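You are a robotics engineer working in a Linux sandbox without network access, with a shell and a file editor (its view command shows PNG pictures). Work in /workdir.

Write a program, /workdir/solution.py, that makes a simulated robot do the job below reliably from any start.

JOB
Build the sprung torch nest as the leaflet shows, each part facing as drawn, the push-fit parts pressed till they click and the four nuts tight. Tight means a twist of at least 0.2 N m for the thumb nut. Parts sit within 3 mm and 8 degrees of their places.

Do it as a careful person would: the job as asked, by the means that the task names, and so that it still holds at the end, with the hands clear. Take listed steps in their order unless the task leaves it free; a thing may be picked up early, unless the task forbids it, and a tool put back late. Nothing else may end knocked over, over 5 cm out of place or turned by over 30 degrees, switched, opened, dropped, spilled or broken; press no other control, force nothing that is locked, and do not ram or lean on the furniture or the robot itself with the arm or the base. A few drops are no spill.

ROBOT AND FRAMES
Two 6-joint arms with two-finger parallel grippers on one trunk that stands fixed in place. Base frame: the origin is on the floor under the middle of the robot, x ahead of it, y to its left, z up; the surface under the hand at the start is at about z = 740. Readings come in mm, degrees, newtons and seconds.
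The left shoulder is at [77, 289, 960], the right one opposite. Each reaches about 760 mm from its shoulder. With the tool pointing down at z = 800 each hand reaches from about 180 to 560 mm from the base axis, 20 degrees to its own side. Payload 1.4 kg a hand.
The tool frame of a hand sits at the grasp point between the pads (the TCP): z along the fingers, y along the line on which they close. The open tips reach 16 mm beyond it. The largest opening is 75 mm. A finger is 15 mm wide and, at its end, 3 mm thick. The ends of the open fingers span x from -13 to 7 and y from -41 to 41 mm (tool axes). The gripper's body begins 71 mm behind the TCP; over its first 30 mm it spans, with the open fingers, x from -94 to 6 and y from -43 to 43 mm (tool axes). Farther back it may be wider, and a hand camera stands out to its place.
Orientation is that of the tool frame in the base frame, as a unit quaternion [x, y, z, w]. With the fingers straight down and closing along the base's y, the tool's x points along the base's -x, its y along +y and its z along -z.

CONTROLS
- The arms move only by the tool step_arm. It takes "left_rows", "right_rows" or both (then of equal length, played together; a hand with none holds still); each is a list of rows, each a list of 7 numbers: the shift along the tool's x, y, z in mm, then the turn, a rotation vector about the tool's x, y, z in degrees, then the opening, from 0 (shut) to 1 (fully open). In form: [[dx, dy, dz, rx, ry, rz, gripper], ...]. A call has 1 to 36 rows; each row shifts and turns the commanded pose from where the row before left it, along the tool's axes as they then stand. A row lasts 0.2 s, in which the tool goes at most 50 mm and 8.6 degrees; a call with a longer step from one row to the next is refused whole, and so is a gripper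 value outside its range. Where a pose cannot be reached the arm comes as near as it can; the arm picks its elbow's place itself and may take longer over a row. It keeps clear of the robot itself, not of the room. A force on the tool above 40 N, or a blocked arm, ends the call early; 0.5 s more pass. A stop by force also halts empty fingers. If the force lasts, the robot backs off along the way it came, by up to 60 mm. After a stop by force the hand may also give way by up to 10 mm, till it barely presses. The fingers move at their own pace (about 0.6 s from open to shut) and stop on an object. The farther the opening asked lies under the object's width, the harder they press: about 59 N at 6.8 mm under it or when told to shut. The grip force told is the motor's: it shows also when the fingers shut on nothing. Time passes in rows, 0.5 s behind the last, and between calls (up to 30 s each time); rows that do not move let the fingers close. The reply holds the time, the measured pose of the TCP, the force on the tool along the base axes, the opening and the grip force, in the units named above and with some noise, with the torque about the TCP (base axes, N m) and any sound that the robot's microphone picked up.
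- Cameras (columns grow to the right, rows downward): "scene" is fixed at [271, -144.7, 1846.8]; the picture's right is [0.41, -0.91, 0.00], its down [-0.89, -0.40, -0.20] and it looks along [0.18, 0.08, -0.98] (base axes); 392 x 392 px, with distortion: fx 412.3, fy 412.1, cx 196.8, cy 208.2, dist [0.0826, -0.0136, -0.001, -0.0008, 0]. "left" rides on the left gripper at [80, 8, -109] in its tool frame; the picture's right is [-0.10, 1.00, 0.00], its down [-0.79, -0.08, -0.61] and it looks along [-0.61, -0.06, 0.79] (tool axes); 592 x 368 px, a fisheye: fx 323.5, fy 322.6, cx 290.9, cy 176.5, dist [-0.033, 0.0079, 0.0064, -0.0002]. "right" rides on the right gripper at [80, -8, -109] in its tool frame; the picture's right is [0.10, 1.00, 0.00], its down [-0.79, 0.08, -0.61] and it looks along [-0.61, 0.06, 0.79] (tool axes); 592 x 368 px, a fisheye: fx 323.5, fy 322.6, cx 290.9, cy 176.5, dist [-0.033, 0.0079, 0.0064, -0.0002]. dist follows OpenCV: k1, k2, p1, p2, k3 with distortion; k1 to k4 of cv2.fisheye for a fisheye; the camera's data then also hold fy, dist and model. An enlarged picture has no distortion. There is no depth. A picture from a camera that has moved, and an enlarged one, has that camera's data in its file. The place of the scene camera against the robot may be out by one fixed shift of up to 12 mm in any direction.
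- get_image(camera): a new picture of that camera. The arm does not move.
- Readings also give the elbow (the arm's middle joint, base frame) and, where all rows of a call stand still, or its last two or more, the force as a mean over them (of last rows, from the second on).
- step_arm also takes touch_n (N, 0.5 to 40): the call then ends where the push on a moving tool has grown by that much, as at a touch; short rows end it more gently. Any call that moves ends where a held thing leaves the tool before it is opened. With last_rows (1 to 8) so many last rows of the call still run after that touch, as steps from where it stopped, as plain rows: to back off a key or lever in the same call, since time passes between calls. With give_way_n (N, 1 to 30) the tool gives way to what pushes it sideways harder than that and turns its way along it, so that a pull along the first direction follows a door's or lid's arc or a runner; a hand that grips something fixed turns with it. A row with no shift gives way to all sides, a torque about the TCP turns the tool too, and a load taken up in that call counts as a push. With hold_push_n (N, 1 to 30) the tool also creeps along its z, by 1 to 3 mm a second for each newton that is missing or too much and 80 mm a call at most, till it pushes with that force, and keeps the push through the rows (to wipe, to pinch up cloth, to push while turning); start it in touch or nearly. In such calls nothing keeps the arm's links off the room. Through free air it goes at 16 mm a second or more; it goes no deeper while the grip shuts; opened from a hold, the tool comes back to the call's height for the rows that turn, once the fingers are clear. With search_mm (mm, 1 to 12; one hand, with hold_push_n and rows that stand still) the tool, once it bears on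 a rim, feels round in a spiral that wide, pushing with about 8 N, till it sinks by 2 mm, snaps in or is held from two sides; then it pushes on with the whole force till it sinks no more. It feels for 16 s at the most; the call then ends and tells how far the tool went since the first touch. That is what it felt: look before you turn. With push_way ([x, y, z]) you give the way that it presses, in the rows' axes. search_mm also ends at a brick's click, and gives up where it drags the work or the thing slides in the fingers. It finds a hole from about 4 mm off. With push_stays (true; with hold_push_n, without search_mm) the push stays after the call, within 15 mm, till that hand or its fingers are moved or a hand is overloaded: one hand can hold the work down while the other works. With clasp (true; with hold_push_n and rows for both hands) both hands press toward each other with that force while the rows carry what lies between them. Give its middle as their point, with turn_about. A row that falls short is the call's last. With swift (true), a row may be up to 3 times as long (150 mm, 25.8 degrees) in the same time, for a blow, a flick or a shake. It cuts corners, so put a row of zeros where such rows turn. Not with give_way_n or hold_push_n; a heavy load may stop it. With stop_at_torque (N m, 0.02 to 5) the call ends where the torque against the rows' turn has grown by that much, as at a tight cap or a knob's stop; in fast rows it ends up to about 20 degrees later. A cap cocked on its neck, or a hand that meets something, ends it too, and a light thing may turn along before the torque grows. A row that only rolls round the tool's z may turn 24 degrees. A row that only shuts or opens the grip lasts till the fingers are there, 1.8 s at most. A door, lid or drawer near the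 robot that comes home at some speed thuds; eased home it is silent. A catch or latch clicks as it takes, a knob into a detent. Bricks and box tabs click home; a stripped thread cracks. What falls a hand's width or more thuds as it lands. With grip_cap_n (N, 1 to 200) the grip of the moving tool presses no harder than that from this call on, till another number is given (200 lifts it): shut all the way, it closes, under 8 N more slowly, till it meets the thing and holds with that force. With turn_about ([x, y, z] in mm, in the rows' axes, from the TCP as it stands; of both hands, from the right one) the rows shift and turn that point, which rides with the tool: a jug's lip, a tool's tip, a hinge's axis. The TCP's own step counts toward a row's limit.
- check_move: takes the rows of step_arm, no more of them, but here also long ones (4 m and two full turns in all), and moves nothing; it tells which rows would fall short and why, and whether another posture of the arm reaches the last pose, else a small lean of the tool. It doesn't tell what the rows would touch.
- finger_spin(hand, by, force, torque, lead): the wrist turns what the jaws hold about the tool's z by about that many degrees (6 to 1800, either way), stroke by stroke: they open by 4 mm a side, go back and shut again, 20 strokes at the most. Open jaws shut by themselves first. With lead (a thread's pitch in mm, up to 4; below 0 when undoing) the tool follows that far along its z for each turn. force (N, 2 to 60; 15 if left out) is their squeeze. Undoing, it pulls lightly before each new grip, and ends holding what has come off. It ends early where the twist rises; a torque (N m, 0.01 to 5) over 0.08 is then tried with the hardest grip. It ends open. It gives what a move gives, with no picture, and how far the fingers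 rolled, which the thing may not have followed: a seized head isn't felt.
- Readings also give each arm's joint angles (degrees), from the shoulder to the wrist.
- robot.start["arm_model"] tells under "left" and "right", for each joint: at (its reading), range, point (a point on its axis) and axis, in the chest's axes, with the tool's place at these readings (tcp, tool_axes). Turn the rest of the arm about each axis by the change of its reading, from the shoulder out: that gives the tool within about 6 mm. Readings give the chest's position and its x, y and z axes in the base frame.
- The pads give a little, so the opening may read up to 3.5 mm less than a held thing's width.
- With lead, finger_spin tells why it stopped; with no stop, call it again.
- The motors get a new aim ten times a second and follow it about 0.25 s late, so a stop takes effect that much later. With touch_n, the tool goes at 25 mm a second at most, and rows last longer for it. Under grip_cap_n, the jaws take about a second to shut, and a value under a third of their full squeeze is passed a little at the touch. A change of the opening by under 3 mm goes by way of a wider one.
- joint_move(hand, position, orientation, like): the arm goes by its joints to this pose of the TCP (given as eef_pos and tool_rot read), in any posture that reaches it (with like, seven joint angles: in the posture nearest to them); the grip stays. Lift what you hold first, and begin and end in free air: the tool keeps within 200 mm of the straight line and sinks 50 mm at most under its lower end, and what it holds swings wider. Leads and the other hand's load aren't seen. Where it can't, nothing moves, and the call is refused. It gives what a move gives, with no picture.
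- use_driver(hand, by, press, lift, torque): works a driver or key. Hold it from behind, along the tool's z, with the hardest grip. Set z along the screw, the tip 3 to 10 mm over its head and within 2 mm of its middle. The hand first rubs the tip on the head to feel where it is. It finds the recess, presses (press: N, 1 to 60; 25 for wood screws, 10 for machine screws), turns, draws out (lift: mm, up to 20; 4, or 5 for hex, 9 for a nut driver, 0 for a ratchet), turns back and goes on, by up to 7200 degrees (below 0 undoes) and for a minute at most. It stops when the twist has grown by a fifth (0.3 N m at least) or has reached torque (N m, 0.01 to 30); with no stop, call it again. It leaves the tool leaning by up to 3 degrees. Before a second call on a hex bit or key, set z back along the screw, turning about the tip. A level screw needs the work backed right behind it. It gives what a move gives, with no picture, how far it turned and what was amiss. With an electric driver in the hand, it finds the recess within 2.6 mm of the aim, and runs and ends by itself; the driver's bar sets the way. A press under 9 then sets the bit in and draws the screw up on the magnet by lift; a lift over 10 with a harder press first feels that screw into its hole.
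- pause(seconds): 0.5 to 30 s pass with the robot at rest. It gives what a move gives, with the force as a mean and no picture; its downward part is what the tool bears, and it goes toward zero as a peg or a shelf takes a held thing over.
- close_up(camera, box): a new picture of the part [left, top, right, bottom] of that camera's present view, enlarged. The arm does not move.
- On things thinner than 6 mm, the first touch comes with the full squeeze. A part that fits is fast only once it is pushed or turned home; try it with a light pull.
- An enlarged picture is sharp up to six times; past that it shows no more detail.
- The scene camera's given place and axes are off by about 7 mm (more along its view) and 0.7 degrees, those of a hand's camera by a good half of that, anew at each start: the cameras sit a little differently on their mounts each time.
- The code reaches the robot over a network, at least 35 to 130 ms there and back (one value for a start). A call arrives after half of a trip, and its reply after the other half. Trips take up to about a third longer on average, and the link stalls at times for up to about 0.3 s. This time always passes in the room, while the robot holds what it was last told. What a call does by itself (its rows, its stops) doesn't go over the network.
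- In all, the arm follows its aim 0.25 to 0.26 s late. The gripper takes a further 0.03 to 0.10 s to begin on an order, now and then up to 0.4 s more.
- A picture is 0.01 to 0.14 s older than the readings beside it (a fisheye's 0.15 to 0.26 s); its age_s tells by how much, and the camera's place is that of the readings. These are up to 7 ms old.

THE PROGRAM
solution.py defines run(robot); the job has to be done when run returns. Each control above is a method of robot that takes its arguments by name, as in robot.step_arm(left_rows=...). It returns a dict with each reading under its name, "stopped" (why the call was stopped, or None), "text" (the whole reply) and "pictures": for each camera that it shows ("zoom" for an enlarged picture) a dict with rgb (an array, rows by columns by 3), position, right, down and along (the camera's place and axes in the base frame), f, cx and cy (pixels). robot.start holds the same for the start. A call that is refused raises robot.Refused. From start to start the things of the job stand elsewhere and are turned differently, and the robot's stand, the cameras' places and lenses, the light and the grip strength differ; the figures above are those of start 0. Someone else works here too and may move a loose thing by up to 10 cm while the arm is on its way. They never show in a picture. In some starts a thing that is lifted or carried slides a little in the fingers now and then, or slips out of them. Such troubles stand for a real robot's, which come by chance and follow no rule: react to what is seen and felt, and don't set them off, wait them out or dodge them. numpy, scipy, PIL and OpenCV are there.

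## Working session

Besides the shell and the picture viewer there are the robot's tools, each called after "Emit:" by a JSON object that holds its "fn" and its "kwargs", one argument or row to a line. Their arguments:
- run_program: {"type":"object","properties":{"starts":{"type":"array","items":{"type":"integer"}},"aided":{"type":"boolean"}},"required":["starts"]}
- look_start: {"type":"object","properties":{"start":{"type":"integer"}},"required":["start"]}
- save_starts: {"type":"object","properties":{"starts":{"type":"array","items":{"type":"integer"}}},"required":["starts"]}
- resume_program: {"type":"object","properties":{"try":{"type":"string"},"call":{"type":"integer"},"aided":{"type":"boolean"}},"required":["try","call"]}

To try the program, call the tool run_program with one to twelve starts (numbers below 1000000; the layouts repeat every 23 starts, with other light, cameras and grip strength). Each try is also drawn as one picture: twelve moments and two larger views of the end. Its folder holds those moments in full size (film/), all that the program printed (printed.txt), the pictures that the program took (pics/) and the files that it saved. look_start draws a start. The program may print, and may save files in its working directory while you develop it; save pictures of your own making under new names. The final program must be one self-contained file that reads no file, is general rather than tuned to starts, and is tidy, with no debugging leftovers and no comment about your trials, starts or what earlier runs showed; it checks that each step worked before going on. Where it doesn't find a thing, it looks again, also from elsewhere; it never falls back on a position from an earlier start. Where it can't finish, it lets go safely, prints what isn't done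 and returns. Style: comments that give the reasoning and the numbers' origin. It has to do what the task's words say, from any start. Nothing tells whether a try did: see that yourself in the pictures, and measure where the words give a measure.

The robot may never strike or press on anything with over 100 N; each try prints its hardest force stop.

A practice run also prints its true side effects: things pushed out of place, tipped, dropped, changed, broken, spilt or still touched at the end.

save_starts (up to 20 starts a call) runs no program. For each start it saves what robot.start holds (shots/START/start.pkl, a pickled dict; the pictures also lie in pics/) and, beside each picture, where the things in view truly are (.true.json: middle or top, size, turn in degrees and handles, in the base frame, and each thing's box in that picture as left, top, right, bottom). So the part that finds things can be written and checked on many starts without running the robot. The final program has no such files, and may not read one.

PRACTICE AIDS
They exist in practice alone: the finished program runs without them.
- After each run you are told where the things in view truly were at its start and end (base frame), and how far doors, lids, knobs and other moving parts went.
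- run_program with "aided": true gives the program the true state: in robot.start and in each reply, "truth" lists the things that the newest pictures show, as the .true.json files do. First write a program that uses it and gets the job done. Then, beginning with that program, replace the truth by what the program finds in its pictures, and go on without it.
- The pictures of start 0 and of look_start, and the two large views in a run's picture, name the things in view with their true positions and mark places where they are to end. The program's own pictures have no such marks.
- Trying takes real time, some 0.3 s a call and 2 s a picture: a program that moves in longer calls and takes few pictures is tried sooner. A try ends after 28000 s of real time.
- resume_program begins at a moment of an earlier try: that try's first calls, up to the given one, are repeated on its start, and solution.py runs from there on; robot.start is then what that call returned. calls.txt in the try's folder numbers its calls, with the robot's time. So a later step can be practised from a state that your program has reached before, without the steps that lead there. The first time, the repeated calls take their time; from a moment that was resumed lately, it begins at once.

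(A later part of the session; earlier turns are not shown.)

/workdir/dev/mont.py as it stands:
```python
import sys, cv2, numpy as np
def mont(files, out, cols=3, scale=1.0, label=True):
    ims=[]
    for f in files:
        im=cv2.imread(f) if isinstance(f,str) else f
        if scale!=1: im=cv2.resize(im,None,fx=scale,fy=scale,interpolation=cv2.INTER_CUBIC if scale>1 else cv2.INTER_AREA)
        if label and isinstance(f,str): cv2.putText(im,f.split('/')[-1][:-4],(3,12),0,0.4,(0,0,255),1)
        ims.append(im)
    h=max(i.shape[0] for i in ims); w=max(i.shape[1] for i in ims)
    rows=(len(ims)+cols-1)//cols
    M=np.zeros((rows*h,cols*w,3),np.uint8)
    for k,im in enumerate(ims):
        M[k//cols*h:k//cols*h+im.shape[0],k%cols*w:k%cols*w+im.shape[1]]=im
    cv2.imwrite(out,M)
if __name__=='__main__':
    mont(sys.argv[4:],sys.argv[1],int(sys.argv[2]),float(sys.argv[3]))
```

```bash
cd /workdir; sed -n 420,520p src/80_work.py; cat src/90_run.py; cat src/60_world.py
```

```text
            arm.set_opening(opening)
            nut.T[2, 3] = max(NUT_HOME, nut.T[2, 3] - PITCH * span / 360)
            firm = firm + 1 if most > self.FIRM else 0
            if most > self.TIGHT or firm == 3:
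                break
            back = arm.joints(tools())[-2::-1]          # slowed at its end, or the arm overshoots
            arm.glide(np.vstack([back[:-1], back[-1] + np.outer([0.45, 0.12, 0], back[-2] - back[-1])]))
        else:
            raise Trouble("the thumb nut does not come tight")
        arm.glide(arm.line(shifted(arm.tool(), UP * 16), 8))
        measure()
        if nut.T[2, 3] > NUT_HOME + 1.8:
            raise Trouble("the thumb nut is stiff before it meets its bush")
        nut.T[2, 3] = NUT_HOME
        self.bench.settle(nut)

    def carry(self, thing, seat):
        leg = self.approach(thing, seat)
        if leg is None:
            self.rake(thing)
            return
        self.pick(thing, leg)
        if leg.last:
            self.fit(leg, seat)
        else:
            thing.staged += seat is not None
            self.put_down(leg.end)

    def done(self, kind, seat):
        thing = self.bench.seated(kind, seat)
        return thing is not None and thing.home

    def install(self, kind, seat):
        """Fits one part, in as many carries as it takes. After any trouble it is taken anew."""
        troubles, self.bench.shunned = 0, []
        for _ in range(20):
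            try:
                if thing := self.bench.seated(kind, seat):
                    (self.screw if kind is NUT else self.check)(thing)
                elif (way := self.bench.haul_way()) is not None:
                    self.carry(path[0], None) if (path := self.bench.in_path(way)) else self.haul(way)
                elif mover := self.bench.in_the_way():
                    self.carry(mover, None)
                else:
                    self.carry(self.bench.easiest(kind, seat), seat)
            except Trouble as trouble:
                print(f"Trouble with the {kind.name}: {trouble}")
                if STATE.get('strict'): raise  #D
                troubles += 1
                if not self.slipped():
                    self.bench.shunned.append((self.busy, self.heading_for))
                self.recover(search=isinstance(trouble, Missing))
            if self.done(kind, seat):
                return
            if troubles == 7:
                break
        raise Trouble(f"many tries did not fit the {kind.name}")

    def slipped(self):
        return self.held is not None and self.busy.width < 0.6 * np.nanmin(self.held.kind.widths)

    def clear_hand(self):
        """Empties the busy hand without dropping anything, and lifts it. True if it had lost its part."""
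        arm, thing = self.busy, self.held
        arm.ease()
        lost = self.slipped()
        if lost:
            thing.T = arm.tool() @ self.grip
            self.missing(thing)
            self.held, arm.weight = None, 0.0
        elif thing:
            self.put_down(self.bench.refuge(arm, thing, self.grip))
        elif arm.opening == 0:
            arm.set_opening(arm.width + 1.5 + 2 * self.bench.PLAY_RELEASE)
        self.go(arm, parking(arm.side))
        return lost

    def recover(self, search):
        for _ in range(3):
            try:
                if self.clear_hand() or search:
                    search = True
                    self.eyes.survey_again(self.last_seen)
                    self.last_seen = None
                return
            except Trouble as trouble:
                print(f"Trouble while clearing up: {trouble}")

    def left_to_do(self):
        return [kind.name for kind in LEAFLET for seat in kind.seats if not self.done(kind, seat)]
# ---------------------------------------------------------------- the job

def run(robot):
    job = Job(robot)
    try:
        job.eyes.survey()
        for kind in LEAFLET:
            for seat in kind.seats:
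                job.install(kind, seat)
    except (Trouble, robot.Refused) as trouble:
        print(f"Cannot go on: {trouble}")
    job.recover(search=False)
    left = job.left_to_do()
    print("Not done: " + ", ".join(left) if left else "The nest is built.")
# ---------------------------------------------------------------- the bench, and plans to move things on it

class Thing:
    """A part. Its pose T is in the room's frame while it is loose, and in the base's once it is fitted."""

    def __init__(self, kind, T, fitted=False):
        self.kind, self.T, self.fitted = kind, T, fitted
        self.looked_at = False          # till then its place is rough and its facing unknown
        self.lead = 0.0                 # by how much the pictures so far prefer this facing to the opposite one
        self.home = False               # fitted and checked
        self.clicked = self.retaken = False
        self.put_by = self.staged = 0   # how often it was moved out of the way, and put down to be taken anew

    def free(self):
        """Whether any heading will do for a grasp, as far as is known."""
        return not (self.kind.faced and self.looked_at)


class Leg:
    """One carry: the arm, its grasp (by tilt and heading), the play between pads and part on the approach, the turn
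    that the closing fingers give the part, and the part's pose at the end, in the base's frame if this is the last."""

    def __init__(self, kind, arm, t, h, play, skew, end, last):
        self.arm, self.grasp, self.skew, self.end, self.last = arm, kind.grasps[t, h], skew, end, last
        self.width = kind.widths[h] if np.isfinite(kind.widths[h]) else np.nanmax(kind.widths)
        self.opening = min(arm.FULL, self.width + 2 * play)
        self.leeway = kind.leeway[0] if last else math.inf, 1 if FETCH[t] else kind.leeway[1]

    def above(self, thing, up, back):
        """The tool's pose so far above the grasp, and so far back toward the camera's side."""
        T = thing.T @ pose(yaw=self.skew) @ self.grasp
        return shifted(T, up * UP + back * unit(T[:3, 0] * [1, 1, 0]))


def parking(side):
    """High beside the shoulder, where a resting hand is out of the other's way."""
    return pose((300, 270 if side == "left" else -270, 990), attitude(0, 8))


def excess(x, scale):
    return (np.maximum(x, 0) / scale) ** 2


class Bench:
    PLAY_OPEN, PLAY_RELEASE = 6.0, 3.5      # mm between a pad and the part, before a grasp and after it
    PLAY_TURN = 8.0                         # the same while the open hand swings back round a nut
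    SPOTS = np.array([(x, y, TABLE) for x in range(300, 580, 25) for y in range(-350, 351, 25)], float)
    HOVER = 22.0                            # mm above a grasp from where the part is looked at

    def __init__(self, arms, belief):
        self.arms, self.belief = arms, belief
        self.things = []
        self.nest, self.members = BASE, []      # the shape that the cameras look for, and the parts that are in it
        self.fence = None
        self.shunned = []               # the arms and tool poses that have led to trouble with the present part
        self.haul = None                # once planned, a list of the base's one move, or of none
        self.sorted_out = False         # whether the loose things are known to be in nobody's way

    def where(self, thing):
        return self.belief.base() @ thing.T if thing.fitted else thing.T

    def loose(self, kind):
        return [t for t in self.things if t.kind is kind and not t.fitted]

    def seated(self, kind, seat):
        return next((t for t in self.things if t.kind is kind and t.fitted and norm(t.T[:2, 3] - seat[:2, 3]) < 9), None)

    def settle(self, thing):
        """Notes that a part is home. Once four bushes have centred the plate, all such parts
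        but the springs, which sit loosely, add their edges to the nest's shape."""
        thing.home = True
        if sum(t.home and t.kind is BUSH for t in self.things) == 4:
            self.nest, self.members = base_shape(), [t for t in self.things if t.home and t.kind not in (RED, BLUE)]
            for member in self.members:
                self.nest.join(member.kind.shape, member.T[:3, 3])

    def standing(self, skip=None):
        """Shape and pose of everything on the bench."""
        return [(self.nest, self.belief.base())] + [(t.kind.shape, self.where(t)) for t in self.things if t is not skip and t not in self.members]

    def fence_in(self):
        """Walls and other people's things lie outside the outline of the kit and the shoulders."""
        P = [arm.links.foot[:2] for arm in self.arms]
        for shape, T in [(BASE, self.belief.base())] + [(t.kind.shape, self.where(t)) for t in self.things]:
            P += list(apply(T, np.vstack(shape.skins)[::5])[:, :2])
        self.fence = ConvexHull(np.array(P)).equations.astype(np.float32)

    def beyond(self, P):
        return (P[..., :2] @ self.fence[:, :2].T + self.fence[:, 2]).max(-1)

    def outreach(self, P):
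        """How far points lie from the nearer shoulder, seen from above."""
        return np.min([np.linalg.norm((P - arm.links.foot - arm.errors()[Belief.SHIFT])[..., :2], axis=-1) for arm in self.arms], 0)

    def gaps(self, P, skip=None, far=30.0):
        """Each point's distance from the bench and from what stands on it, up to far. Things count as
        solid down to the bench, so the way straight up from a free place is free too."""
        flat = P.reshape(-1, 3)
        gap = np.minimum(flat[:, 2] - TABLE, far)
        for shape, T in self.standing(skip):
            prisms = np.array(shape.prisms)
            extent = (np.hypot(np.abs(prisms[:, 0]) + prisms[:, 2], np.abs(prisms[:, 1]) + prisms[:, 3]) + prisms[:, 4]).max() + far
            near = np.flatnonzero(flat[:, 2] < T[2, 3] + prisms[:, 5].max() + far)
            near = near[(np.abs(flat[near, :2] - T[:2, 3]) < extent).all(1)]
            X, Y, Z = apply(inv(T), flat[near]).T
            for x, y, hx, hy, r, top in prisms:
                aside = np.hypot(np.maximum(np.abs(X - x) - hx, 0), np.maximum(np.abs(Y - y) - hy, 0)) - r
                gap[near] = np.minimum(gap[near], np.hypot(np.maximum(aside, 0), np.maximum(Z - top, 0)))
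        return gap.reshape(P.shape[:-1])

    def strain(self, arm, poses):
        """A cost for each tool pose from the arm's posture alone; infinite where it can't be taken."""
        q = arm.joints(poses)
        room, angles = Links.room(q), np.degrees(q)
        # A straight elbow places poorly, and the calibration holds best with the wrist near its middle.
        cost = 1.5 * excess(12 - room, 12) + 3 * excess(50 - angles[..., 2], 40) + excess(20 - angles[..., 2], 3)
        cost += excess(np.abs(angles[..., 4]), 70) + excess(np.abs(angles[..., 5]), 150)
        for other, T in self.shunned:
            alike = (poses[..., :3, :3] * T[:3, :3]).sum((-1, -2)) > 1 + 2 * math.cos(math.radians(20))
            cost += 3 * (other is arm) * alike * (np.linalg.norm(poses[..., :2, 3] - T[:2, 3], axis=-1) < 40)
        # The TCP, the camera, the gripper's body and the wrist keep off the resting hand and off the trunk,
        # whose upper front corner and clearances are those at which check_move finds the robot's body in the way.
        other, spare = parking("right" if arm.side == "left" else "left")[:2, 3], np.inf
        for point, clearance in (((0, 0, 0, 1), 65), ((88, 0, -118, 1), 55), ((-44, 0, -100, 1), 105), ((-44, 0, -240, 1), 105)):
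            p = poses @ np.array(point)
            trunk = np.linalg.norm(np.maximum(np.abs(p[..., :3]) - [140, 160, 850], 0), axis=-1) - clearance
            spare = np.minimum(np.minimum(spare, trunk), np.minimum(p[..., 0] - 178, np.linalg.norm(p[..., :2] - other, axis=-1) - 170))
        return np.where(np.minimum(room, spare) > 0, cost + excess(20 - spare, 10), np.inf)

    def crowding(self, arm, poses, opening, skip):
        """A cost for each of a list of tool poses from how near the hand comes to things."""
        points = hand_points(opening, arm.side)
        P = points @ poses[:, :3, :3].transpose(0, 2, 1).astype(np.float32) + poses[:, None, :3, 3].astype(np.float32)
        # The fingertips are placed to a millimetre or two, the rest of the hand is known less well.
        need = np.minimum(10, 0.06 * np.linalg.norm(points - PINCH, axis=1))
        gaps = self.gaps(P, skip, 18)
        spare = (gaps - need).min(1)
        outside = self.beyond(P[:, ::7]).max(1)
        cost = 2 * excess(7 - spare, 7) + 4 * excess(-spare, 2) + np.clip((outside + 10) / 12, 0, 2) + excess(outside - 15, 12)
        for tube in (t for t in self.loose(TUBE) if t is not skip):     # it is tall enough to hide the fingers from the camera
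            X, Y, Z, _ = np.moveaxis(inv(tube.T) @ poses @ np.linspace((*PINCH, 1), (80, 0, -109, 1), 7).T, 1, 0)
            cost += 3 * ((np.hypot(X, Y) < TUBE.radius + 8) & (Z < TUBE_TOP)).any(1)
        return np.where((gaps - 0.3 * need).min(1) > 0, cost, np.inf)

    def options(self, kind, T, rise, wanted=True, play=None, skip=None):
        """The cost of every wanted grasp [arm, tilt, heading] of a part at T, from which the hand also has
        to rise by so much. With play, the hand's room among the things counts too."""
        poses = T @ kind.grasps
        high = poses.copy()
        high[..., 2, 3] += rise
        cost = np.array([np.maximum(self.strain(arm, poses), self.strain(arm, high)) for arm in self.arms])
        cost = np.where(wanted, cost + (excess(TILTS - 25, 30) + excess(10 - TILTS, 20))[:, None] + FETCH, np.inf)
        widths = np.where(np.isnan(kind.widths), np.nanmin(kind.widths), kind.widths)
        for (arm, own), width in itertools.product(zip(self.arms, cost), np.unique(widths) if play else ()):
            pick = np.isfinite(own) & (widths == width)
            if pick.any():
                own[pick] += self.crowding(arm, poses[pick], min(arm.FULL, width + 2 * play), skip)
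        return cost

    def ways_to_take(self, thing):
        """The cost of every grasp of a loose thing, with the play between pads and part and the skew that it goes with.
        Where the arm can't square up to a far box, the closing fingers turn the box to suit them."""
        kind, best = thing.kind, None
        for skew in (0,) if kind is TUBE else (0, 5) if thing.free() else (0, 6, -6, 12, -12, 18, -18, 24, -24, 30, -30, 35, -35):
            play = self.PLAY_OPEN + kind.radius * math.sin(math.radians(abs(skew))) * (kind in (SWITCH, SENSOR)) / 2
            take = self.options(kind, thing.T @ pose(yaw=skew), self.HOVER, np.isfinite(kind.widths) | thing.free(), play, thing)
            take += 0 if thing.free() else kind.unsure
            if best is None or take.min() < best[0].min() - 1:
                best = take, play, skew
            if best[0].min() < 8:
                break
        return best

    def hardship(self, thing):
        return self.ways_to_take(thing)[0].min()

    def too_far(self, thing):
        """Low over the bench, the camera meets it at a tilt of 56 degrees, which ends the reach at about 710 mm.
< truncated lines 283-297 >
...ay, None, fenced=False)[0] < max(kind.radius, TUBE.radius) + 6:
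                    break
                cost = give.min() + self.outreach(P + way) / 20
                if length > 15 and cost < best[0]:
                    moved = copy.copy(thing)
                    moved.T = shifted(thing.T, way)
                    best = min(best, (cost + min(rest.hardship(moved), 20), (way, give)), key=lambda b: b[0])
        if best[1] is None:
            raise Trouble(f"the {kind.name} lies out of reach")
        return best[1]

    def close_view(self, arm, thing):
        """A pose from which this arm sees a far part from near by, stretched much as it will be with the tube."""
        P = thing.T[:3, 3]
        heading = math.degrees(math.atan2(*(P - arm.links.foot)[1::-1]))
        # The picture's lower edge leaves the part in view up to a height of 64 mm and 0.58 of the way back.
        spots = [(back, up, heading + aside, tilt) for back in range(20, 161, 20) for up in range(50, 65 + int(0.58 * back), 20)
                 for aside in (-20, 0, 20) for tilt in (40, 50)]
        poses = np.array([shifted(pose(P) @ grasp(up, h, tilt), -back * pose(yaw=h)[:3, 0]) for back, up, h, tilt in spots])
        cost = self.strain(arm, poses) + self.crowding(arm, poses, arm.FULL, None) + np.linalg.norm(poses[:, :3, 3] - P, axis=1) / 15
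        if np.isinf(cost.min()):
            raise Trouble(f"no hand gets a close look at the {thing.kind.name}")
        return poses[cost.argmin()]

    def haul_way(self):
        """How the bare base had better be moved, or None: a far post may leave no reach to swing
        round its nut. The way stays well within the 50 mm that a thing may be out of place."""
        def awkward(way):
            moved = self.holding([Thing(kind, seat, True) for kind in (PLATE, BUSH, NUT) for seat in kind.seats])
            moved.belief = copy.deepcopy(self.belief)
            moved.belief.x[48:50] += way[:2]
            nuts = sorted(moved.things[-4:], key=lambda nut: self.outreach(moved.where(nut)[:3, 3]))
            return max(moved.plan_strokes(nut)[0] for nut in nuts[2:])
        if self.haul is None and not any(t.fitted for t in self.things):
            ways = [38 * pose(yaw=a)[:3, 0] for a in range(135, 226, 15)] if awkward(0 * UP) > 13 else []
            self.haul = sorted(ways, key=lambda way: awkward(way) + len(self.in_path(way)))[:1]
        return self.haul[0] if self.haul else None

    def in_path(self, way):
        """The loose things that the base would come near to on this way."""
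        def gap(thing):
            X, Y, _ = apply(inv(shifted(self.belief.base(), way)) @ thing.T, thing.kind.shape.edges[:, :3]).T
            return np.maximum(np.abs(X) - 110, np.abs(Y) - 52).min()
        return [t for t in self.things if gap(t) < 15]

    def effort(self, leg, thing):
        """The cost of this one grasp, where the thing now stands."""
        T = leg.above(thing, 0, 0)[None]
        return (self.strain(leg.arm, T) + self.crowding(leg.arm, T, leg.opening, thing))[0]

    def plan(self, thing, seat, hovering=None, give=None):
        """The next carry that brings a loose thing to its seat: straight there if one grasp suits both ends well,
        else to a free spot where it can be taken anew, turned or by the other arm. With no seat, it is put by for later.
        give: the costs of its grasps at the seat, if they are known and its facing there doesn't matter."""
        kind, free, (take, play, skew) = thing.kind, thing.free(), self.ways_to_take(thing)
        take += [[[2 * (hovering not in (None, arm))]] for arm in self.arms]      # the other arm would have to look anew
        if seat is None:
            cost, choice = self.stage(thing, take)
        else:
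            free = free or give is not None
            if give is None:
                give = self.options(kind, self.belief.base() @ seat, kind.depth + 15, (np.isfinite(kind.widths) | free) & ~FETCH, self.PLAY_RELEASE, thing)
                give += excess(TILTS - 30, 6)[:, None]      # a flat hand sees the seat edge on and misjudges how far it is
            there = give.min(2, keepdims=True) if free else give
            direct = take + there
            a, t, h = np.unravel_index(direct.argmin(), direct.shape)
            twist = HEADINGS[give[a, t].argmin()] - HEADINGS[h] if free else 0
            cost, choice = direct.min(), (a, t, h, seat @ pose(yaw=twist), True)
            detour = 3 * 2 ** thing.staged      # another grasp costs time and is one more chance of a slip
            if cost > take.min() + give.min() + detour:
                staged, first = self.stage(thing, take, there + kind.unsure)
                if staged + detour < cost:
                    cost, choice = staged, first
        if not np.isfinite(cost):
            raise Trouble(f"no hand can bring the {kind.name} to its place")
        a, t, h, end, last = choice
        return Leg(kind, self.arms[a], t, h, play, skew, end, last)

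    def stage(self, thing, take, give=None):
        """The best carry to a free spot, with the cost of this carry and of the next. A part that is put by
        has to be in reach beside the finished nest, and leaves the middle of the bench free."""
        kind, free, put_by = thing.kind, thing.free(), give is None
        give = np.where(np.isfinite(kind.widths) & ~FETCH, kind.unsure, np.inf) + np.zeros(take.shape) if put_by else give
        ends = [c.min(2, keepdims=True) + 0 * HEADINGS if free else c for c in (take, give)]

        def both_legs(there):
            return (ends[0] + there).min() + (ends[1] + there).min()

        spots = []
        for p, room in zip(self.SPOTS, self.elbow_room(self.SPOTS, thing)):
            if room > min(kind.radius, 50) + 12 and np.isfinite(take.min()):
                there = self.options(kind, pose(p), self.HOVER)
                cramped = excess(kind.radius + 60 + put_by * kind.height / 2 - room, 40) + norm(p - thing.T[:3, 3]) / 1000
                cramped += put_by * (excess(200 - abs(p[1]), 140) + excess(230 - norm(p - self.belief.base()[:3, 3]), 30))
                spots += [(both_legs(np.roll(there, -k, 2)) + cramped, cramped, p, k) for k in range(1 if free else len(HEADINGS))]
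        best, tried = (np.inf, None), 0
        for rough, cramped, p, k in sorted(spots, key=lambda s: s[0]):
            if rough >= best[0] or tried >= (25 if best[1] else 150):
                break
            T = pose(p, yaw=HEADINGS[k])
            if self.elbow_room(apply(T, kind.shape.edges[::12, :3]), thing).min() < 12:
                continue
            tried += 1
            there = self.options(kind, T, self.HOVER, np.isfinite(ends).any(0), self.PLAY_OPEN, thing)
            if both_legs(there) + cramped < best[0]:
                a, t, h = np.unravel_index((ends[0] + there).argmin(), there.shape)
                first = take[a, t].argmin() if free else h
                best = both_legs(there) + cramped, (a, t, first, T @ pose(yaw=HEADINGS[h] - HEADINGS[first]), False)
        return best

    def holding(self, things):
        """The same bench with these things on it instead."""
        other = copy.copy(self)
        other.things, other.nest, other.members = things, BASE, []
        return other

    def in_the_way(self):
        """A loose thing that had better be put by now, or None: the nest would wall it in
        before its turn comes, or it stands where the hand must go to take another."""
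        loose = [t for t in self.things if not t.fitted]
        for thing in [] if self.sorted_out else loose:
            step = LEAFLET.index(thing.kind)
            built = [Thing(kind, seat, True) for kind in LEAFLET[:step + (len(thing.kind.seats) > 1)] for seat in kind.seats]
            # The survey's places may be 10 mm off, so the part is taken to stand that much nearer to the nest.
            nearer = Thing(thing.kind, shifted(thing.T, 10 * unit((self.belief.base() - thing.T)[:3, 3])))
            later = self.holding(built + [t for t in loose if t is not thing and LEAFLET.index(t.kind) >= step]).hardship(nearer)
            if later > 3:
                ways = [(0 if self.too_far(thing) else self.hardship(thing), thing)]
                for other in loose:
                    if other.kind is not PLATE and 0 < norm((other.T - thing.T)[:3, 3]) < 220 and ways[0][0] > 6:
                        ways.append((2 + max(self.hardship(other), self.holding([t for t in self.things if t is not other]).hardship(thing)), other))
                cost, mover = min(ways, key=lambda way: way[0])
                log('  way', thing.kind.name, thing.T[:2, 3], round(later, 1), round(ways[0][0], 1), mover.kind.name, round(cost, 1))  #D
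                if cost + 2 < later and mover.put_by < 4:
                    mover.put_by += 1
                    return mover
        self.sorted_out = True
        return None

    def easiest(self, kind, seat):
        """The loose part of a kind that is best fetched for this seat, 100 mm of way counting as one point.
        One that is stuck on the seat comes first."""
        def cost(thing):
            way = norm((thing.T - self.belief.base() @ seat)[:2, 3])
            return -1 if way < 15 else min(self.hardship(thing), 99) + way / 100
        if not self.loose(kind):
            raise Missing(f"no {kind.name} is to be seen")
        return min(self.loose(kind), key=cost)

    def refuge(self, arm, thing, grip, wanted=None):
        """A free spot where the arm can set down the thing that it holds so, or else the place that it came from.
        It keeps out of the arm's way to the wanted thing."""
        room = self.elbow_room(self.SPOTS, thing) - thing.kind.radius
        ends = np.array([pose(p, yaw=yaw) for p in self.SPOTS[room > 12] for yaw in HEADINGS])
        if len(ends):
            tools = ends @ inv(grip)
            cost = self.strain(arm, tools) + np.linalg.norm(tools[:, :3, 3] - arm.tool()[:3, 3], axis=1) / 300
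            cost += np.repeat(excess(60 - room[room > 12], 40), len(HEADINGS))
            if wanted:
                across = unit(np.cross(UP, wanted.T[:3, 3] - arm.links.foot))
                cost += excess(130 - np.abs((ends - wanted.T)[:, :3, 3] @ across), 60)
            good = np.argsort(cost)[:150]
            cost = cost[good] + self.crowding(arm, tools[good], arm.width + 2 * self.PLAY_OPEN, thing)
            if np.isfinite(cost.min()):
                return ends[good[cost.argmin()]]
        return thing.T

    def plan_strokes(self, nut):
        """The cost, the arm, the tilt and the headings, running clockwise, of the best stroke to turn a nut with."""
        top = self.where(nut)
        cost = np.maximum(*(self.options(NUT, shifted(top, -UP * down), 25, ~FETCH, self.PLAY_TURN, nut) for down in (0, 10)))
        best = (np.inf, None, None, None)
        for n in range(4, 16):
            windows = np.array([np.roll(cost, -k, 2) for k in range(n)])
            # Short strokes mean many new grips.
            score = windows.mean(0) + 0.3 * windows.max(0) + 50 / (n - 1)
            if score.min() < best[0]:
                a, t, h = np.unravel_index(score.argmin(), score.shape)
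                best = score.min(), self.arms[a], TILTS[t], HEADINGS[h] + np.linspace(10 * (n - 1), 0, 1 + math.ceil(10 * (n - 1) / 7.5))
        return best

    def viewpoints(self, P):
        """Arms and tool poses, best first, that look at a point from above with the fingers well short of it."""
        turns = np.array([pose(R=attitude(h, t)) for h in HEADINGS for t in TILTS[:8]])
        found = []
        for arm, distance in itertools.product(self.arms, (240, 290, 350)):
            poses, mount = turns.copy(), arm.mount()
            poses[:, :3, 3] = P - turns[:, :3, :3] @ (mount[:3, 3] + distance * mount[:3, 2])
            cost = self.strain(arm, poses) + distance / 60 + 2 * excess(turns[:, 2, 2] + 0.97, 0.1)
            good = np.argsort(cost)[:12]
            cost = cost[good] + self.crowding(arm, poses[good], arm.FULL, None)
            found += [(c, arm, T) for c, T in zip(cost, poses[good]) if np.isfinite(c)]
        views = []
        for _, arm, T in sorted(found, key=lambda view: view[0]):
            if all(norm(T[:3, 3] - other[:3, 3]) > 70 for _, other in views):
                views.append((arm, T))
        return views

    def elbow_room(self, P, skip, fenced=True):
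        """How far each point lies, seen from above, from the other things and inside the fence."""
        room = 15 - self.beyond(P) if fenced else np.inf
        for shape, T in self.standing(skip):
            X, Y, _ = apply(inv(T), P).T
            for x, y, hx, hy, r, _ in shape.prisms:
                room = np.minimum(room, np.hypot(np.maximum(np.abs(X - x) - hx, 0), np.maximum(np.abs(Y - y) - hy, 0)) - r)
        return room

    def route(self, arm, goal, opening, held=None, grip=None):
        """Joints, one set a row, that take the hand up, across at the lowest clear height and down to goal,
        and the row from which on the fingers are free to change to this opening."""
        widths = [arm.width] if held else np.linspace(arm.width, opening, 1 + int(abs(opening - arm.width) / 8 + 0.8))
        points = np.vstack([hand_points(width, arm.side) for width in widths])
        if held:
            r, steps = held.kind.radius, np.linspace(-1, 1, 3 + int(held.kind.radius / 5))
            disc = [(r * x, r * y, z) for x in steps for y in steps for z in (0, held.kind.height) if math.hypot(x, y) <= 1]
            points = np.vstack([points, apply(grip, disc)])
        start, last = arm.tool(), arm.joints(goal[None])[0]
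        if Links.room(last) < -2:
            raise Trouble(f"a pose is out of the {arm.side} arm's reach")
        for z in np.arange(min(start[2, 3], goal[2, 3]), TABLE + 330, 15):
            tops = [shifted(T, UP * max(0, z - T[2, 3])) for T in (start, goal)]
            a, b = Links.confine(arm.joints(np.array(tops)))
            way = max(norm(tops[1][:3, 3] - tops[0][:3, 3]), 330 * np.abs(b - a).max())
            poses = np.array([arm.tool(q) for q in np.linspace(a, b, 2 + int(way / 12))])
            # The arm cuts corners and sags on the way: it needs up to 20 mm more room between the ends.
            ends = np.minimum(np.arange(len(poses)), np.arange(len(poses))[::-1])
            if self.fence is None or (self.gaps(np.array([apply(T, points) for T in poses]), held).min(1) >= np.minimum(20, 4 + 5 * ends)).all():
                break
        up = arm.line(tops[0], 18) if tops[0][2, 3] > start[2, 3] + 1 else np.zeros((0, 6))
        down = arm.line(goal, 18, tops[1]) if tops[1][2, 3] > goal[2, 3] + 1 else last[None]
        s = np.linspace(0, 1, 3 + max(len(widths), int(way / (18 if arm.weight else 32))))[1:, None]
        return np.vstack([up, a + (b - a) * (s + s * s * (3 - 2 * s)) / 2, down]), len(up) + 2 * bool(len(up))
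```

```bash
cd /workdir; cat dev/full.py dev/build.py dev/harness.py dev/core.py dev/ed.py
```

```text
import sys; sys.path.insert(0,'/workdir/dev')
from harness import *
def run(robot):
    job=begin(robot); kind=SWITCH
    try:
        job.eyes.survey(); save(job,'survey')
        for kind,seat in todo(job):
            if os.path.exists('/workdir/abort'): break
            job.install(kind,seat); save(job,kind.name)
    except Trouble: traceback.print_exc(file=sys.stdout)
    except Exception:
        traceback.print_exc(file=sys.stdout)
        if kind in (SWITCH,BUFFER): open('/workdir/abort','w')
    try: job.recover(False)
    except Exception: traceback.print_exc(file=sys.stdout)
    log('END',job.left_to_do())
import glob
head='''"""Builds the sprung torch nest.

The hand cameras find the kit, and edge models of the parts give their poses. The arms' readings are some
millimetres and degrees off, so the nest base, a known shape on a level bench, serves to calibrate them.
Each part is carried to its seat (by way of a free spot if it has to be turned or to change hands), measured
in the fingers against the nest, felt into its mouth and pressed home. The nuts are turned by strokes
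till the twist rises. Lengths are in mm, forces in N.
"""
'''
parts=[''.join(l for l in open(f) if not l.rstrip().endswith('#D')).strip('\n') for f in sorted(glob.glob('/workdir/src/*.py'))]
open('/workdir/final.py','w').write(head+'\n\n\n'.join(parts)+'\n')
from core import *
import core,time,io,traceback
class Spy:
    def __init__(s,robot,n=0): s.r=robot; s.start=robot.start; s.n=n; s.last=robot.start; s.f=open('texts.txt','w',buffering=1)
    def __getattr__(s,k):
        def call(**a):
            s.n+=1; r=getattr(s.r,k)(**a); s.last=r; core.STATE['t']=r.get('time',core.STATE['t']); core.STATE['n']=s.n
            s.f.write('#%d %s %s\n%s\n'%(s.n,k,{x:(len(v) if x.endswith('rows') else v) for x,v in a.items()},r['text'])); return r
        return call
GLOB={id(k):('k',i) for i,k in enumerate(LEAFLET)}; GLOB.update({id(k.shape):('s',i) for i,k in enumerate(LEAFLET)}); GLOB[id(BASE)]=('b',0)
def save(job,name):
    class P(pickle.Pickler):
        def persistent_id(s,o): return ('r',0) if isinstance(o,Spy) else GLOB.get(id(o))
    with open('ck_%04d_%s.pkl'%(job.robot.n,name.replace(' ','_')),'wb') as f: P(f).dump(job)
def load(path,robot):
    class U(pickle.Unpickler):
        def persistent_load(s,p): return robot if p[0]=='r' else BASE if p[0]=='b' else LEAFLET[p[1]] if p[0]=='k' else LEAFLET[p[1]].shape
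    job=U(open(path,'rb')).load(); job.bench.__dict__.setdefault('shunned',[]); job.bench.__dict__.setdefault('haul',None); job.__dict__.setdefault('heading_for',None); return job
def begin(robot,resume=None):
    sys.stdout=open('out.txt','w',buffering=1); core.STATE['show']=True
    if resume:
        f=glob.glob('/workdir/runs/%s/ck_%04d_*.pkl'%resume)[0]; job=load(f,Spy(robot,resume[1])); fresh=Job.__new__(Job)
        b=job.bench; job.__dict__.setdefault('last_seen',None)
        if 'members' not in b.__dict__:
            b.nest,b.members=BASE,[]
            for t in b.things: t.home=t.clicked=False; t.lead=0; t.staged=0
            for t in b.things:
                if t.fitted and (t.kind is not NUT or t.tight):
                    if t.kind is NUT: t.T[2,3]=NUT_HOME
                    b.settle(t)
        return job
    return Job(Spy(robot))
def todo(job):
    for kind in LEAFLET:
        for seat in kind.seats:
            t=job.bench.seated(kind,seat)
            if t is None or not t.home: yield kind,seat
def truth(job,*names):
    r=job.robot.get_image(camera='scene')
    return [(t['name'],t['centre'],t['yaw'],t.get('tilt')) for t in r.get('truth',[]) if any(n in t['name'] for n in names)]
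import glob,os,pickle,sys
_d=os.path.dirname(os.path.abspath(__file__))
for _f in sorted(glob.glob(_d+'/../src/*.py')):
    exec(compile(open(_f).read(),_f,'exec'))
from mont import mont
np.set_printoptions(precision=2,suppress=True,linewidth=170)
def draw(view,items,scale=1,crop=None,flip=True):
    im=np.clip(view.rgb[:,:,::-1],0,255).astype(np.uint8).copy()
    if scale!=1: im=cv2.resize(im,None,fx=scale,fy=scale,interpolation=cv2.INTER_CUBIC)
    for it in items:
        sh,T=it[:2]; cover=it[2] if len(it)>2 else ()
        _,u,n,_,_=view.trace(sh,T,cover,300)
        for x,y in np.round((u+.5)*scale-.5).astype(int): im[y,x]=(255,0,255)
    return im[::-1,::-1].copy() if flip else im
import time as _time
STATE=dict(t=0,n=0,k=0,show=False,t0=_time.time())
def log(*a): print('[%d %.0fs r%.0f c%.0f]'%(STATE['n'],STATE['t'],_time.time()-STATE['t0'],_time.process_time()),*a)
def mmdeg(T): x=six(T); return np.r_[x[:3],np.degrees(x[3:])].round(1)
def describe(arm,T):
    z=T[:3,2]; y=T[:3,1]; h=math.degrees(math.atan2(-y[0],y[1])); t=math.degrees(math.atan2(z[0]*math.cos(math.radians(h))+z[1]*math.sin(math.radians(h)),-z[2]))
    return '(%.0f,%.0f) h%.0f t%.0f q%s'%(T[0,3],T[1,3],h,t,np.degrees(arm.joints(T[None])[0]).round().astype(int))
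def show(name,view,items,data=None):
    if not STATE['show']: return
    os.makedirs('dbg',exist_ok=True); base='dbg/%04d_%s'%(STATE['n'],name)
    cv2.imwrite(base+'.jpg',draw(view,items),[1,85])
    if data is not None: pickle.dump(data,open(base+'.pkl','wb'))
def spy(job,tw):
    if not STATE.get('spy') or tw<0.14: return ''
    r=job.robot.get_image(camera='scene'); 
    return [(t['name'][-4:],t['centre'],t['yaw'],t.get('tilt')) for t in r.get('truth',[]) if STATE['spy'](t)]
def sub(f,a,b,n=1):
    f='/workdir/src/'+f if '/' not in f else f
    s=open(f).read(); assert s.count(a)>=1,(f,a); open(f,'w').write(s.replace(a,b) if n==0 else s.replace(a,b,n))
def between(f,a,b,new):
    f='/workdir/src/'+f if '/' not in f else f
    s=open(f).read(); i=s.index(a); j=s.index(b,i) if b else len(s); open(f,'w').write(s[:i]+new+s[j:])
```

```bash
cd /workdir; cat src/50_arm.py; sed -n 160,195p src/60_world.py
```

```text
# ---------------------------------------------------------------- driving a soft arm

class Trouble(Exception):
    """A step did not work out; the message says what was seen or felt."""


class Missing(Trouble):
    """A thing is not where it was seen."""


class Stopped(Trouble):
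    """The robot ended a move early."""


def blend(A, B, s):
    """The pose at the share s of the straight way from A to B."""
    return pose(A[:3, 3] + s * (B[:3, 3] - A[:3, 3]), A[:3, :3] @ turn(s * unturn(inv(A) @ B)))


class Arm(Limb):
    """Each joint is a spring behind dry friction: it trails its command by a fixed angle in the
    way that it last moved, and bends under load. The commands make up for both."""
    DRAG = np.radians([0.25, 0.8, 0.5, 0.35, 0.3, 0.25])    # command less reading in slow free moves
    LEAST = np.radians([0.025, 0.03, 0.04, 0.06, 0.08, 0.15])   # turns that shift the tool by 0.25 mm
    JITTER = np.r_[[0.55] * 3, np.radians([0.1] * 3)]        # scatter of where a call ends
    STIFF = np.array([80e3, 80e3, 80e3, 10e3, 10e3, 10e3])  # N mm a radian, from pressing on the bench
    FINE = [1, 3, 4]                                        # shoulder and wrist; the elbow moves in jerks of 4 mm
    FULL = 75.0                                             # the largest opening

    def __init__(self, robot, side, belief):
        super().__init__(side, robot.start, belief)
        self.robot, self.reply = robot, robot.start
        self.aim, self.way = self.q.copy(), np.zeros(6)
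        self.trail = np.r_[np.zeros(6), self.DRAG]          # each joint's bias and drag, as learnt so far
        self.doubt = np.diag(np.r_[np.radians([0.15] * 6), 0.3 * self.DRAG] ** 2)
        self.opening = self.width = min(self.FULL, robot.start[side + "_gripper_width"])
        self.bend = np.zeros(6)                             # the part of the command that bears a load
        self.weight, self.burden = 0.0, np.zeros(3)         # of a heavy part, in N, and its place in the tool's frame
        self.clicked = False

    def sag(self, q):
        """How far the part in the hand bends each joint."""
        if not self.weight:
            return np.zeros(6)
        T, J = self.links.chain(q)
        return J.T @ np.r_[UP, np.cross(T[:3, :3] @ self.burden, UP)] * self.weight / self.STIFF

    def take(self, reply):
        q = self.links.solve(self.read_pose(reply))
        self.belief.fade(self, norm(q - self.q))
        self.reply, self.q, self.width = reply, q, reply[self.side + "_gripper_width"]

    def listen(self, reply):
        """A push fit snaps as it goes home, and pops if it comes out again."""
        for line in reply["text"].splitlines():
            if line.startswith("heard:"):
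                log('  ' + line)  #D
                self.clicked = ("snap" in line or "click" in line or self.clicked) and not line.endswith("pop")
        return reply

    def send(self, aims, openings, **options):
        """Plays joint commands, one a row; a step beyond a row's 50 mm or 8.6 degrees is split."""
        rows, ends = [], []
        A = self.links.chain(self.aim)[0]
        for aim, opening in zip(aims, openings):
            start, step = ends[-1] if ends else self.aim, six(inv(A) @ self.links.chain(aim)[0])
            parts = math.ceil(max(norm(step[:3]) / 46, math.degrees(norm(step[3:])) / 8, 1e-9))
            for k in range(1, parts + 1):
                ends.append(start + (aim - start) * k / parts)
                B = self.links.chain(ends[-1])[0]
                step, A = six(inv(A) @ B), B
                rows.append([*step[:3].tolist(), *np.degrees(step[3:]).tolist(), min(1.0, float(opening) / self.FULL)])
        for i in range(0, len(rows), 36):
            reply = self.robot.step_arm(**{self.side + "_rows": rows[i:i + 36]}, **options)
            self.aim, self.opening = ends[i:i + 36][-1], rows[i:i + 36][-1][6] * self.FULL
            self.take(reply)
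            self.listen(reply)
            if reply["stopped"]:
                self.aim, self.bend = self.q.copy(), np.zeros(6)
                raise Stopped(reply["stopped"])
            if "out of reach" in reply["text"]:
                # The command stays where the arm got to, which only the reading tells.
                self.aim, self.bend = self.q + self.trail[:6] + self.way * self.trail[6:], np.zeros(6)
                raise Trouble(f"the {self.side} arm fell short")

    def commands(self, path, force=(0, 0, 0), torque=(0, 0, 0), start=None):
        """Commands that lead the joints along a path, while the tool comes to exert a force and torque."""
        aims, last, aim = [], (self.q if start is None else start).copy(), self.aim - self.bend
        bend, before = self.links.chain(path[-1])[1].T @ np.r_[force, torque] / self.STIFF, self.bend - self.sag(last)
        for k, q in enumerate(path, 1):
            goes = np.abs(q - last) > self.LEAST
            self.way = np.where(goes, np.sign(q - last), self.way)
            aim = np.where(goes, q + self.trail[:6] + self.way * self.trail[6:], aim)
            last = np.where(goes, q, last)
            aims.append(aim + self.sag(q) + before + (bend - before) * k / len(path))
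        self.bend = bend + self.sag(path[-1])
        return aims

    def follow(self, path, opening=None, **load):
        """Moves through joint readings, one a row, while pressing on something."""
        aims = self.commands(path, **load)
        self.send(aims, [self.opening if opening is None else opening] * len(aims))

    def glide(self, path, opening=None, wait=0):
        """The same in free air, where the joints' trailing is learnt anew. They are left in the middle
        of their friction, so that none of them lets go later. The opening changes after wait rows."""
        before, aims = self.q, self.commands(path)
        aims += [aims[-1], aims[-1], np.where(self.way, path[-1] + self.trail[:6] + self.bend, aims[-1])]
        self.send(aims, [self.opening if opening is None or k < wait else opening for k in range(len(aims))])
        self.learn_trail(aims[-2] - self.bend, before, np.vstack([before, path])[-5:][0])
        self.way = np.zeros(6)

    def learn_trail(self, aim, before, recent):
        """A Kalman step from the joints that were sliding when the move ended."""
        self.doubt[:6, :6] += np.diag((0.2 * self.DRAG) ** 2) * min(1, 0.1 + norm(self.q - before))
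        slid = (self.q - recent) * self.way > 3 * self.LEAST
        H = np.c_[np.eye(6), np.diag(self.way)][slid]
        spread = np.linalg.pinv(self.links.chain(self.q)[1])[slid] * self.JITTER
        noise = spread @ spread.T + np.diag((0.15 * self.DRAG[slid]) ** 2)
        gain = self.doubt @ H.T @ np.linalg.inv(H @ self.doubt @ H.T + noise)
        self.trail += gain @ ((aim - self.q)[slid] - H @ self.trail)
        self.doubt -= gain @ H @ self.doubt

    def trim(self, goal, P):
        """A small, exact move toward goal, as far as it goes without the elbow. The place of the point P and
        the turn about the vertical count most: a lean of 1 degree weighs as much as 0.7 mm."""
        T, use = self.tool(), [0, 1, 3, 4, 5]
        J = np.vstack([self.rates(P), self.links.chain(self.q)[1][3:]])[:, use]
        weights = np.array([1, 1, 0.6, 40, 40, 90])
        q = self.q.copy()
        q[use] += np.linalg.lstsq(J * weights[:, None], weights * np.r_[apply(goal @ inv(T), P) - P, unturn(goal @ inv(T))], rcond=None)[0]
        self.glide(np.array([q]))

    def creep(self, turns, forces):
        """Turns only the fine joints, from where they stand, while pressing down with these forces.
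        A joint that has been still for three rows rests in the middle of its friction."""
        steps = np.zeros((len(turns), 6))
        steps[:, self.FINE] = turns
        moves = np.sign(np.diff(steps, axis=0, prepend=0))
        for k in (1, 2):
            moves[1:] = np.where(moves[1:] == 0, moves[:-1], moves[1:])
        bends = self.sag(self.q) - np.outer(forces, self.links.chain(self.q)[1][2] / self.STIFF)
        self.way, self.bend = moves[-1], bends[-1]
        self.send(self.q + steps + self.trail[:6] + moves * self.trail[6:] + bends, [self.opening] * len(steps))

    def peck(self, P, mouth, sway, force):
        """Sets the point P down just short of mouth, wipes it outward with about 1 N and a sway to
        both sides, so that it drops in where it passes the mouth, and presses it on with force."""
        rates, out = self.rates(P)[:, self.FINE], unit((P - self.links.foot) * [1, 1, 0])
        down = np.array([-1 / rates[2, 0], 0, 0])           # a millimetre of the shoulder's arc
        land = np.linalg.solve(rates, mouth - 1.5 * out - P)
        clear = min(land[0] / down[0], P[2] - mouth[2])
        lift = max(5, 4 - clear) if clear < 2.5 else 0
        aimed, borne = land * [0, 1, 1] - lift * down, land + 4 * down
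        turns = [*np.linspace(0 * down, -lift * down, 4)[[1, 2, 3, 3] if lift else []]]
        turns += [*np.linspace(-lift * down, aimed, 3)[[1, 2, 2]], *np.linspace(aimed, borne, 3 + int((borne - aimed)[0] / down[0] / 2.2))[1:]]
        k = np.arange(1, 29)[:, None]
        wipe = out * 3 * np.minimum(k / 20, 1) + np.cross(UP, out) * sway * np.sin(k * math.pi / 4) - UP * np.maximum(k / 28, (k - 18) / 2.5)
        turns += [*(borne + np.linalg.solve(rates, wipe.T).T)]
        self.creep(turns, force * np.clip(np.arange(-len(turns), 0) / 7 + 1.2, 0, 1))

    def press(self, P, force):
        """Presses the point P down, a little along the fingers, which spares the soft wrist.
        False, with nothing done, if a joint would bend by over 8 degrees: at 10 the robot calls it blocked."""
        way = unit(0.6 * self.tool()[:3, 2] - UP)
        arm = P - self.tool()[:3, 3]
        if np.abs(self.rates(P).T @ way * force / self.STIFF).max() > math.radians(8):
            return False
        self.follow([self.q] * 4, force=force * way, torque=np.cross(arm, force * way))
        return True

    def rates(self, P):
        """How a point of the room that rides with the tool moves with each joint, mm a radian."""
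        J = self.links.chain(self.q)[1]
        return J[:3] + np.cross(J[3:].T, P - self.tool()[:3, 3]).T

    def line(self, goal, pace, start=None):
        """Joints along the straight way of the tool to goal, pace mm a row."""
        start = self.tool() if start is None else start
        step = six(inv(start) @ goal)
        n = math.ceil(max(norm(step[:3]), 300 * norm(step[3:]), 1e-9) / pace)
        return Links.confine(self.joints(np.array([blend(start, goal, k / n) for k in range(1, n + 1)])))

    def miss(self, goal):
        """How far the tool is from goal, with half a finger's length of leverage on its turn."""
        step = six(inv(self.tool()) @ goal)
        return norm(step[:3]) + 30 * norm(step[3:])

    def rest(self):
        """Lets the arm settle before a look, as a picture may be a quarter of a second old."""
        self.take(self.listen(self.robot.pause(seconds=0.5)))

    def set_opening(self, opening):
        self.send([self.aim], [opening])

    def grasp(self, name, *widths):
        """Shuts the fingers on something of one of these widths; the pads give by about 1.5 mm."""
        self.set_opening(0)
        log('  width', self.width, widths)  #D
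        if np.abs(self.width + 1.5 - np.array(widths)).min() > 3.5:
            raise Missing(f"the fingers closed on {self.width:.0f} mm, not on the {name}")

    def ease(self):
        """Takes the load off the joints where they stand, so that the hand won't jump when it lets go."""
        self.bend, self.way = self.sag(self.q), np.zeros(6)
        self.send([self.q + self.trail[:6] + self.bend], [self.opening])
    def ways_to_take(self, thing):
        """The cost of every grasp of a loose thing, with the play between pads and part and the skew that it goes with.
        Where the arm can't square up to a far box, the closing fingers turn the box to suit them."""
        kind, best = thing.kind, None
        for skew in (0,) if kind is TUBE else (0, 5) if thing.free() else (0, 6, -6, 12, -12, 18, -18, 24, -24, 30, -30, 35, -35):
            play = self.PLAY_OPEN + kind.radius * math.sin(math.radians(abs(skew))) * (kind in (SWITCH, SENSOR)) / 2
            take = self.options(kind, thing.T @ pose(yaw=skew), self.HOVER, np.isfinite(kind.widths) | thing.free(), play, thing)
            take += 0 if thing.free() else kind.unsure
            if best is None or take.min() < best[0].min() - 1:
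                best = take, play, skew
            if best[0].min() < 8:
                break
        return best

    def hardship(self, thing):
        return self.ways_to_take(thing)[0].min()

    def too_far(self, thing):
        """Low over the bench, the camera meets it at a tilt of 56 degrees, which ends the reach at about 710 mm.
        That can be mended for the parts that go into the tube or round it."""
        return thing.kind not in (PLATE, SENSOR, TUBE) and self.outreach(thing.T[:3, 3]) > 685 and self.hardship(thing) > 12

    def plan_rake(self, thing, wanted=FETCH):
        """Held high up by a flat hand, the tube reaches 50 mm farther. Gives the way on which it best
        draws a part nearer when it is set over it, and the cost of each of its grasps for that."""
        kind, P, best = thing.kind, thing.T[:3, 3], (np.inf, None)
        rest = self.holding([t for t in self.things if t is not thing and t.kind is not TUBE])
        first = rest.options(TUBE, pose(P), kind.height + 20, wanted, 1)
        for heading in range(105, 256, 15):
            give = first
            for length in range(15, 91, 15):
                way = length * pose(yaw=heading)[:3, 0]
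                give = np.maximum(give, rest.options(TUBE, pose(P + way), kind.height + 20, np.isfinite(give), 1))
                if np.isinf(give.min()) or rest.elbow_room(P[None] + way, None, fenced=False)[0] < max(kind.radius, TUBE.radius) + 6:
                    break
                cost = give.min() + self.outreach(P + way) / 20
```

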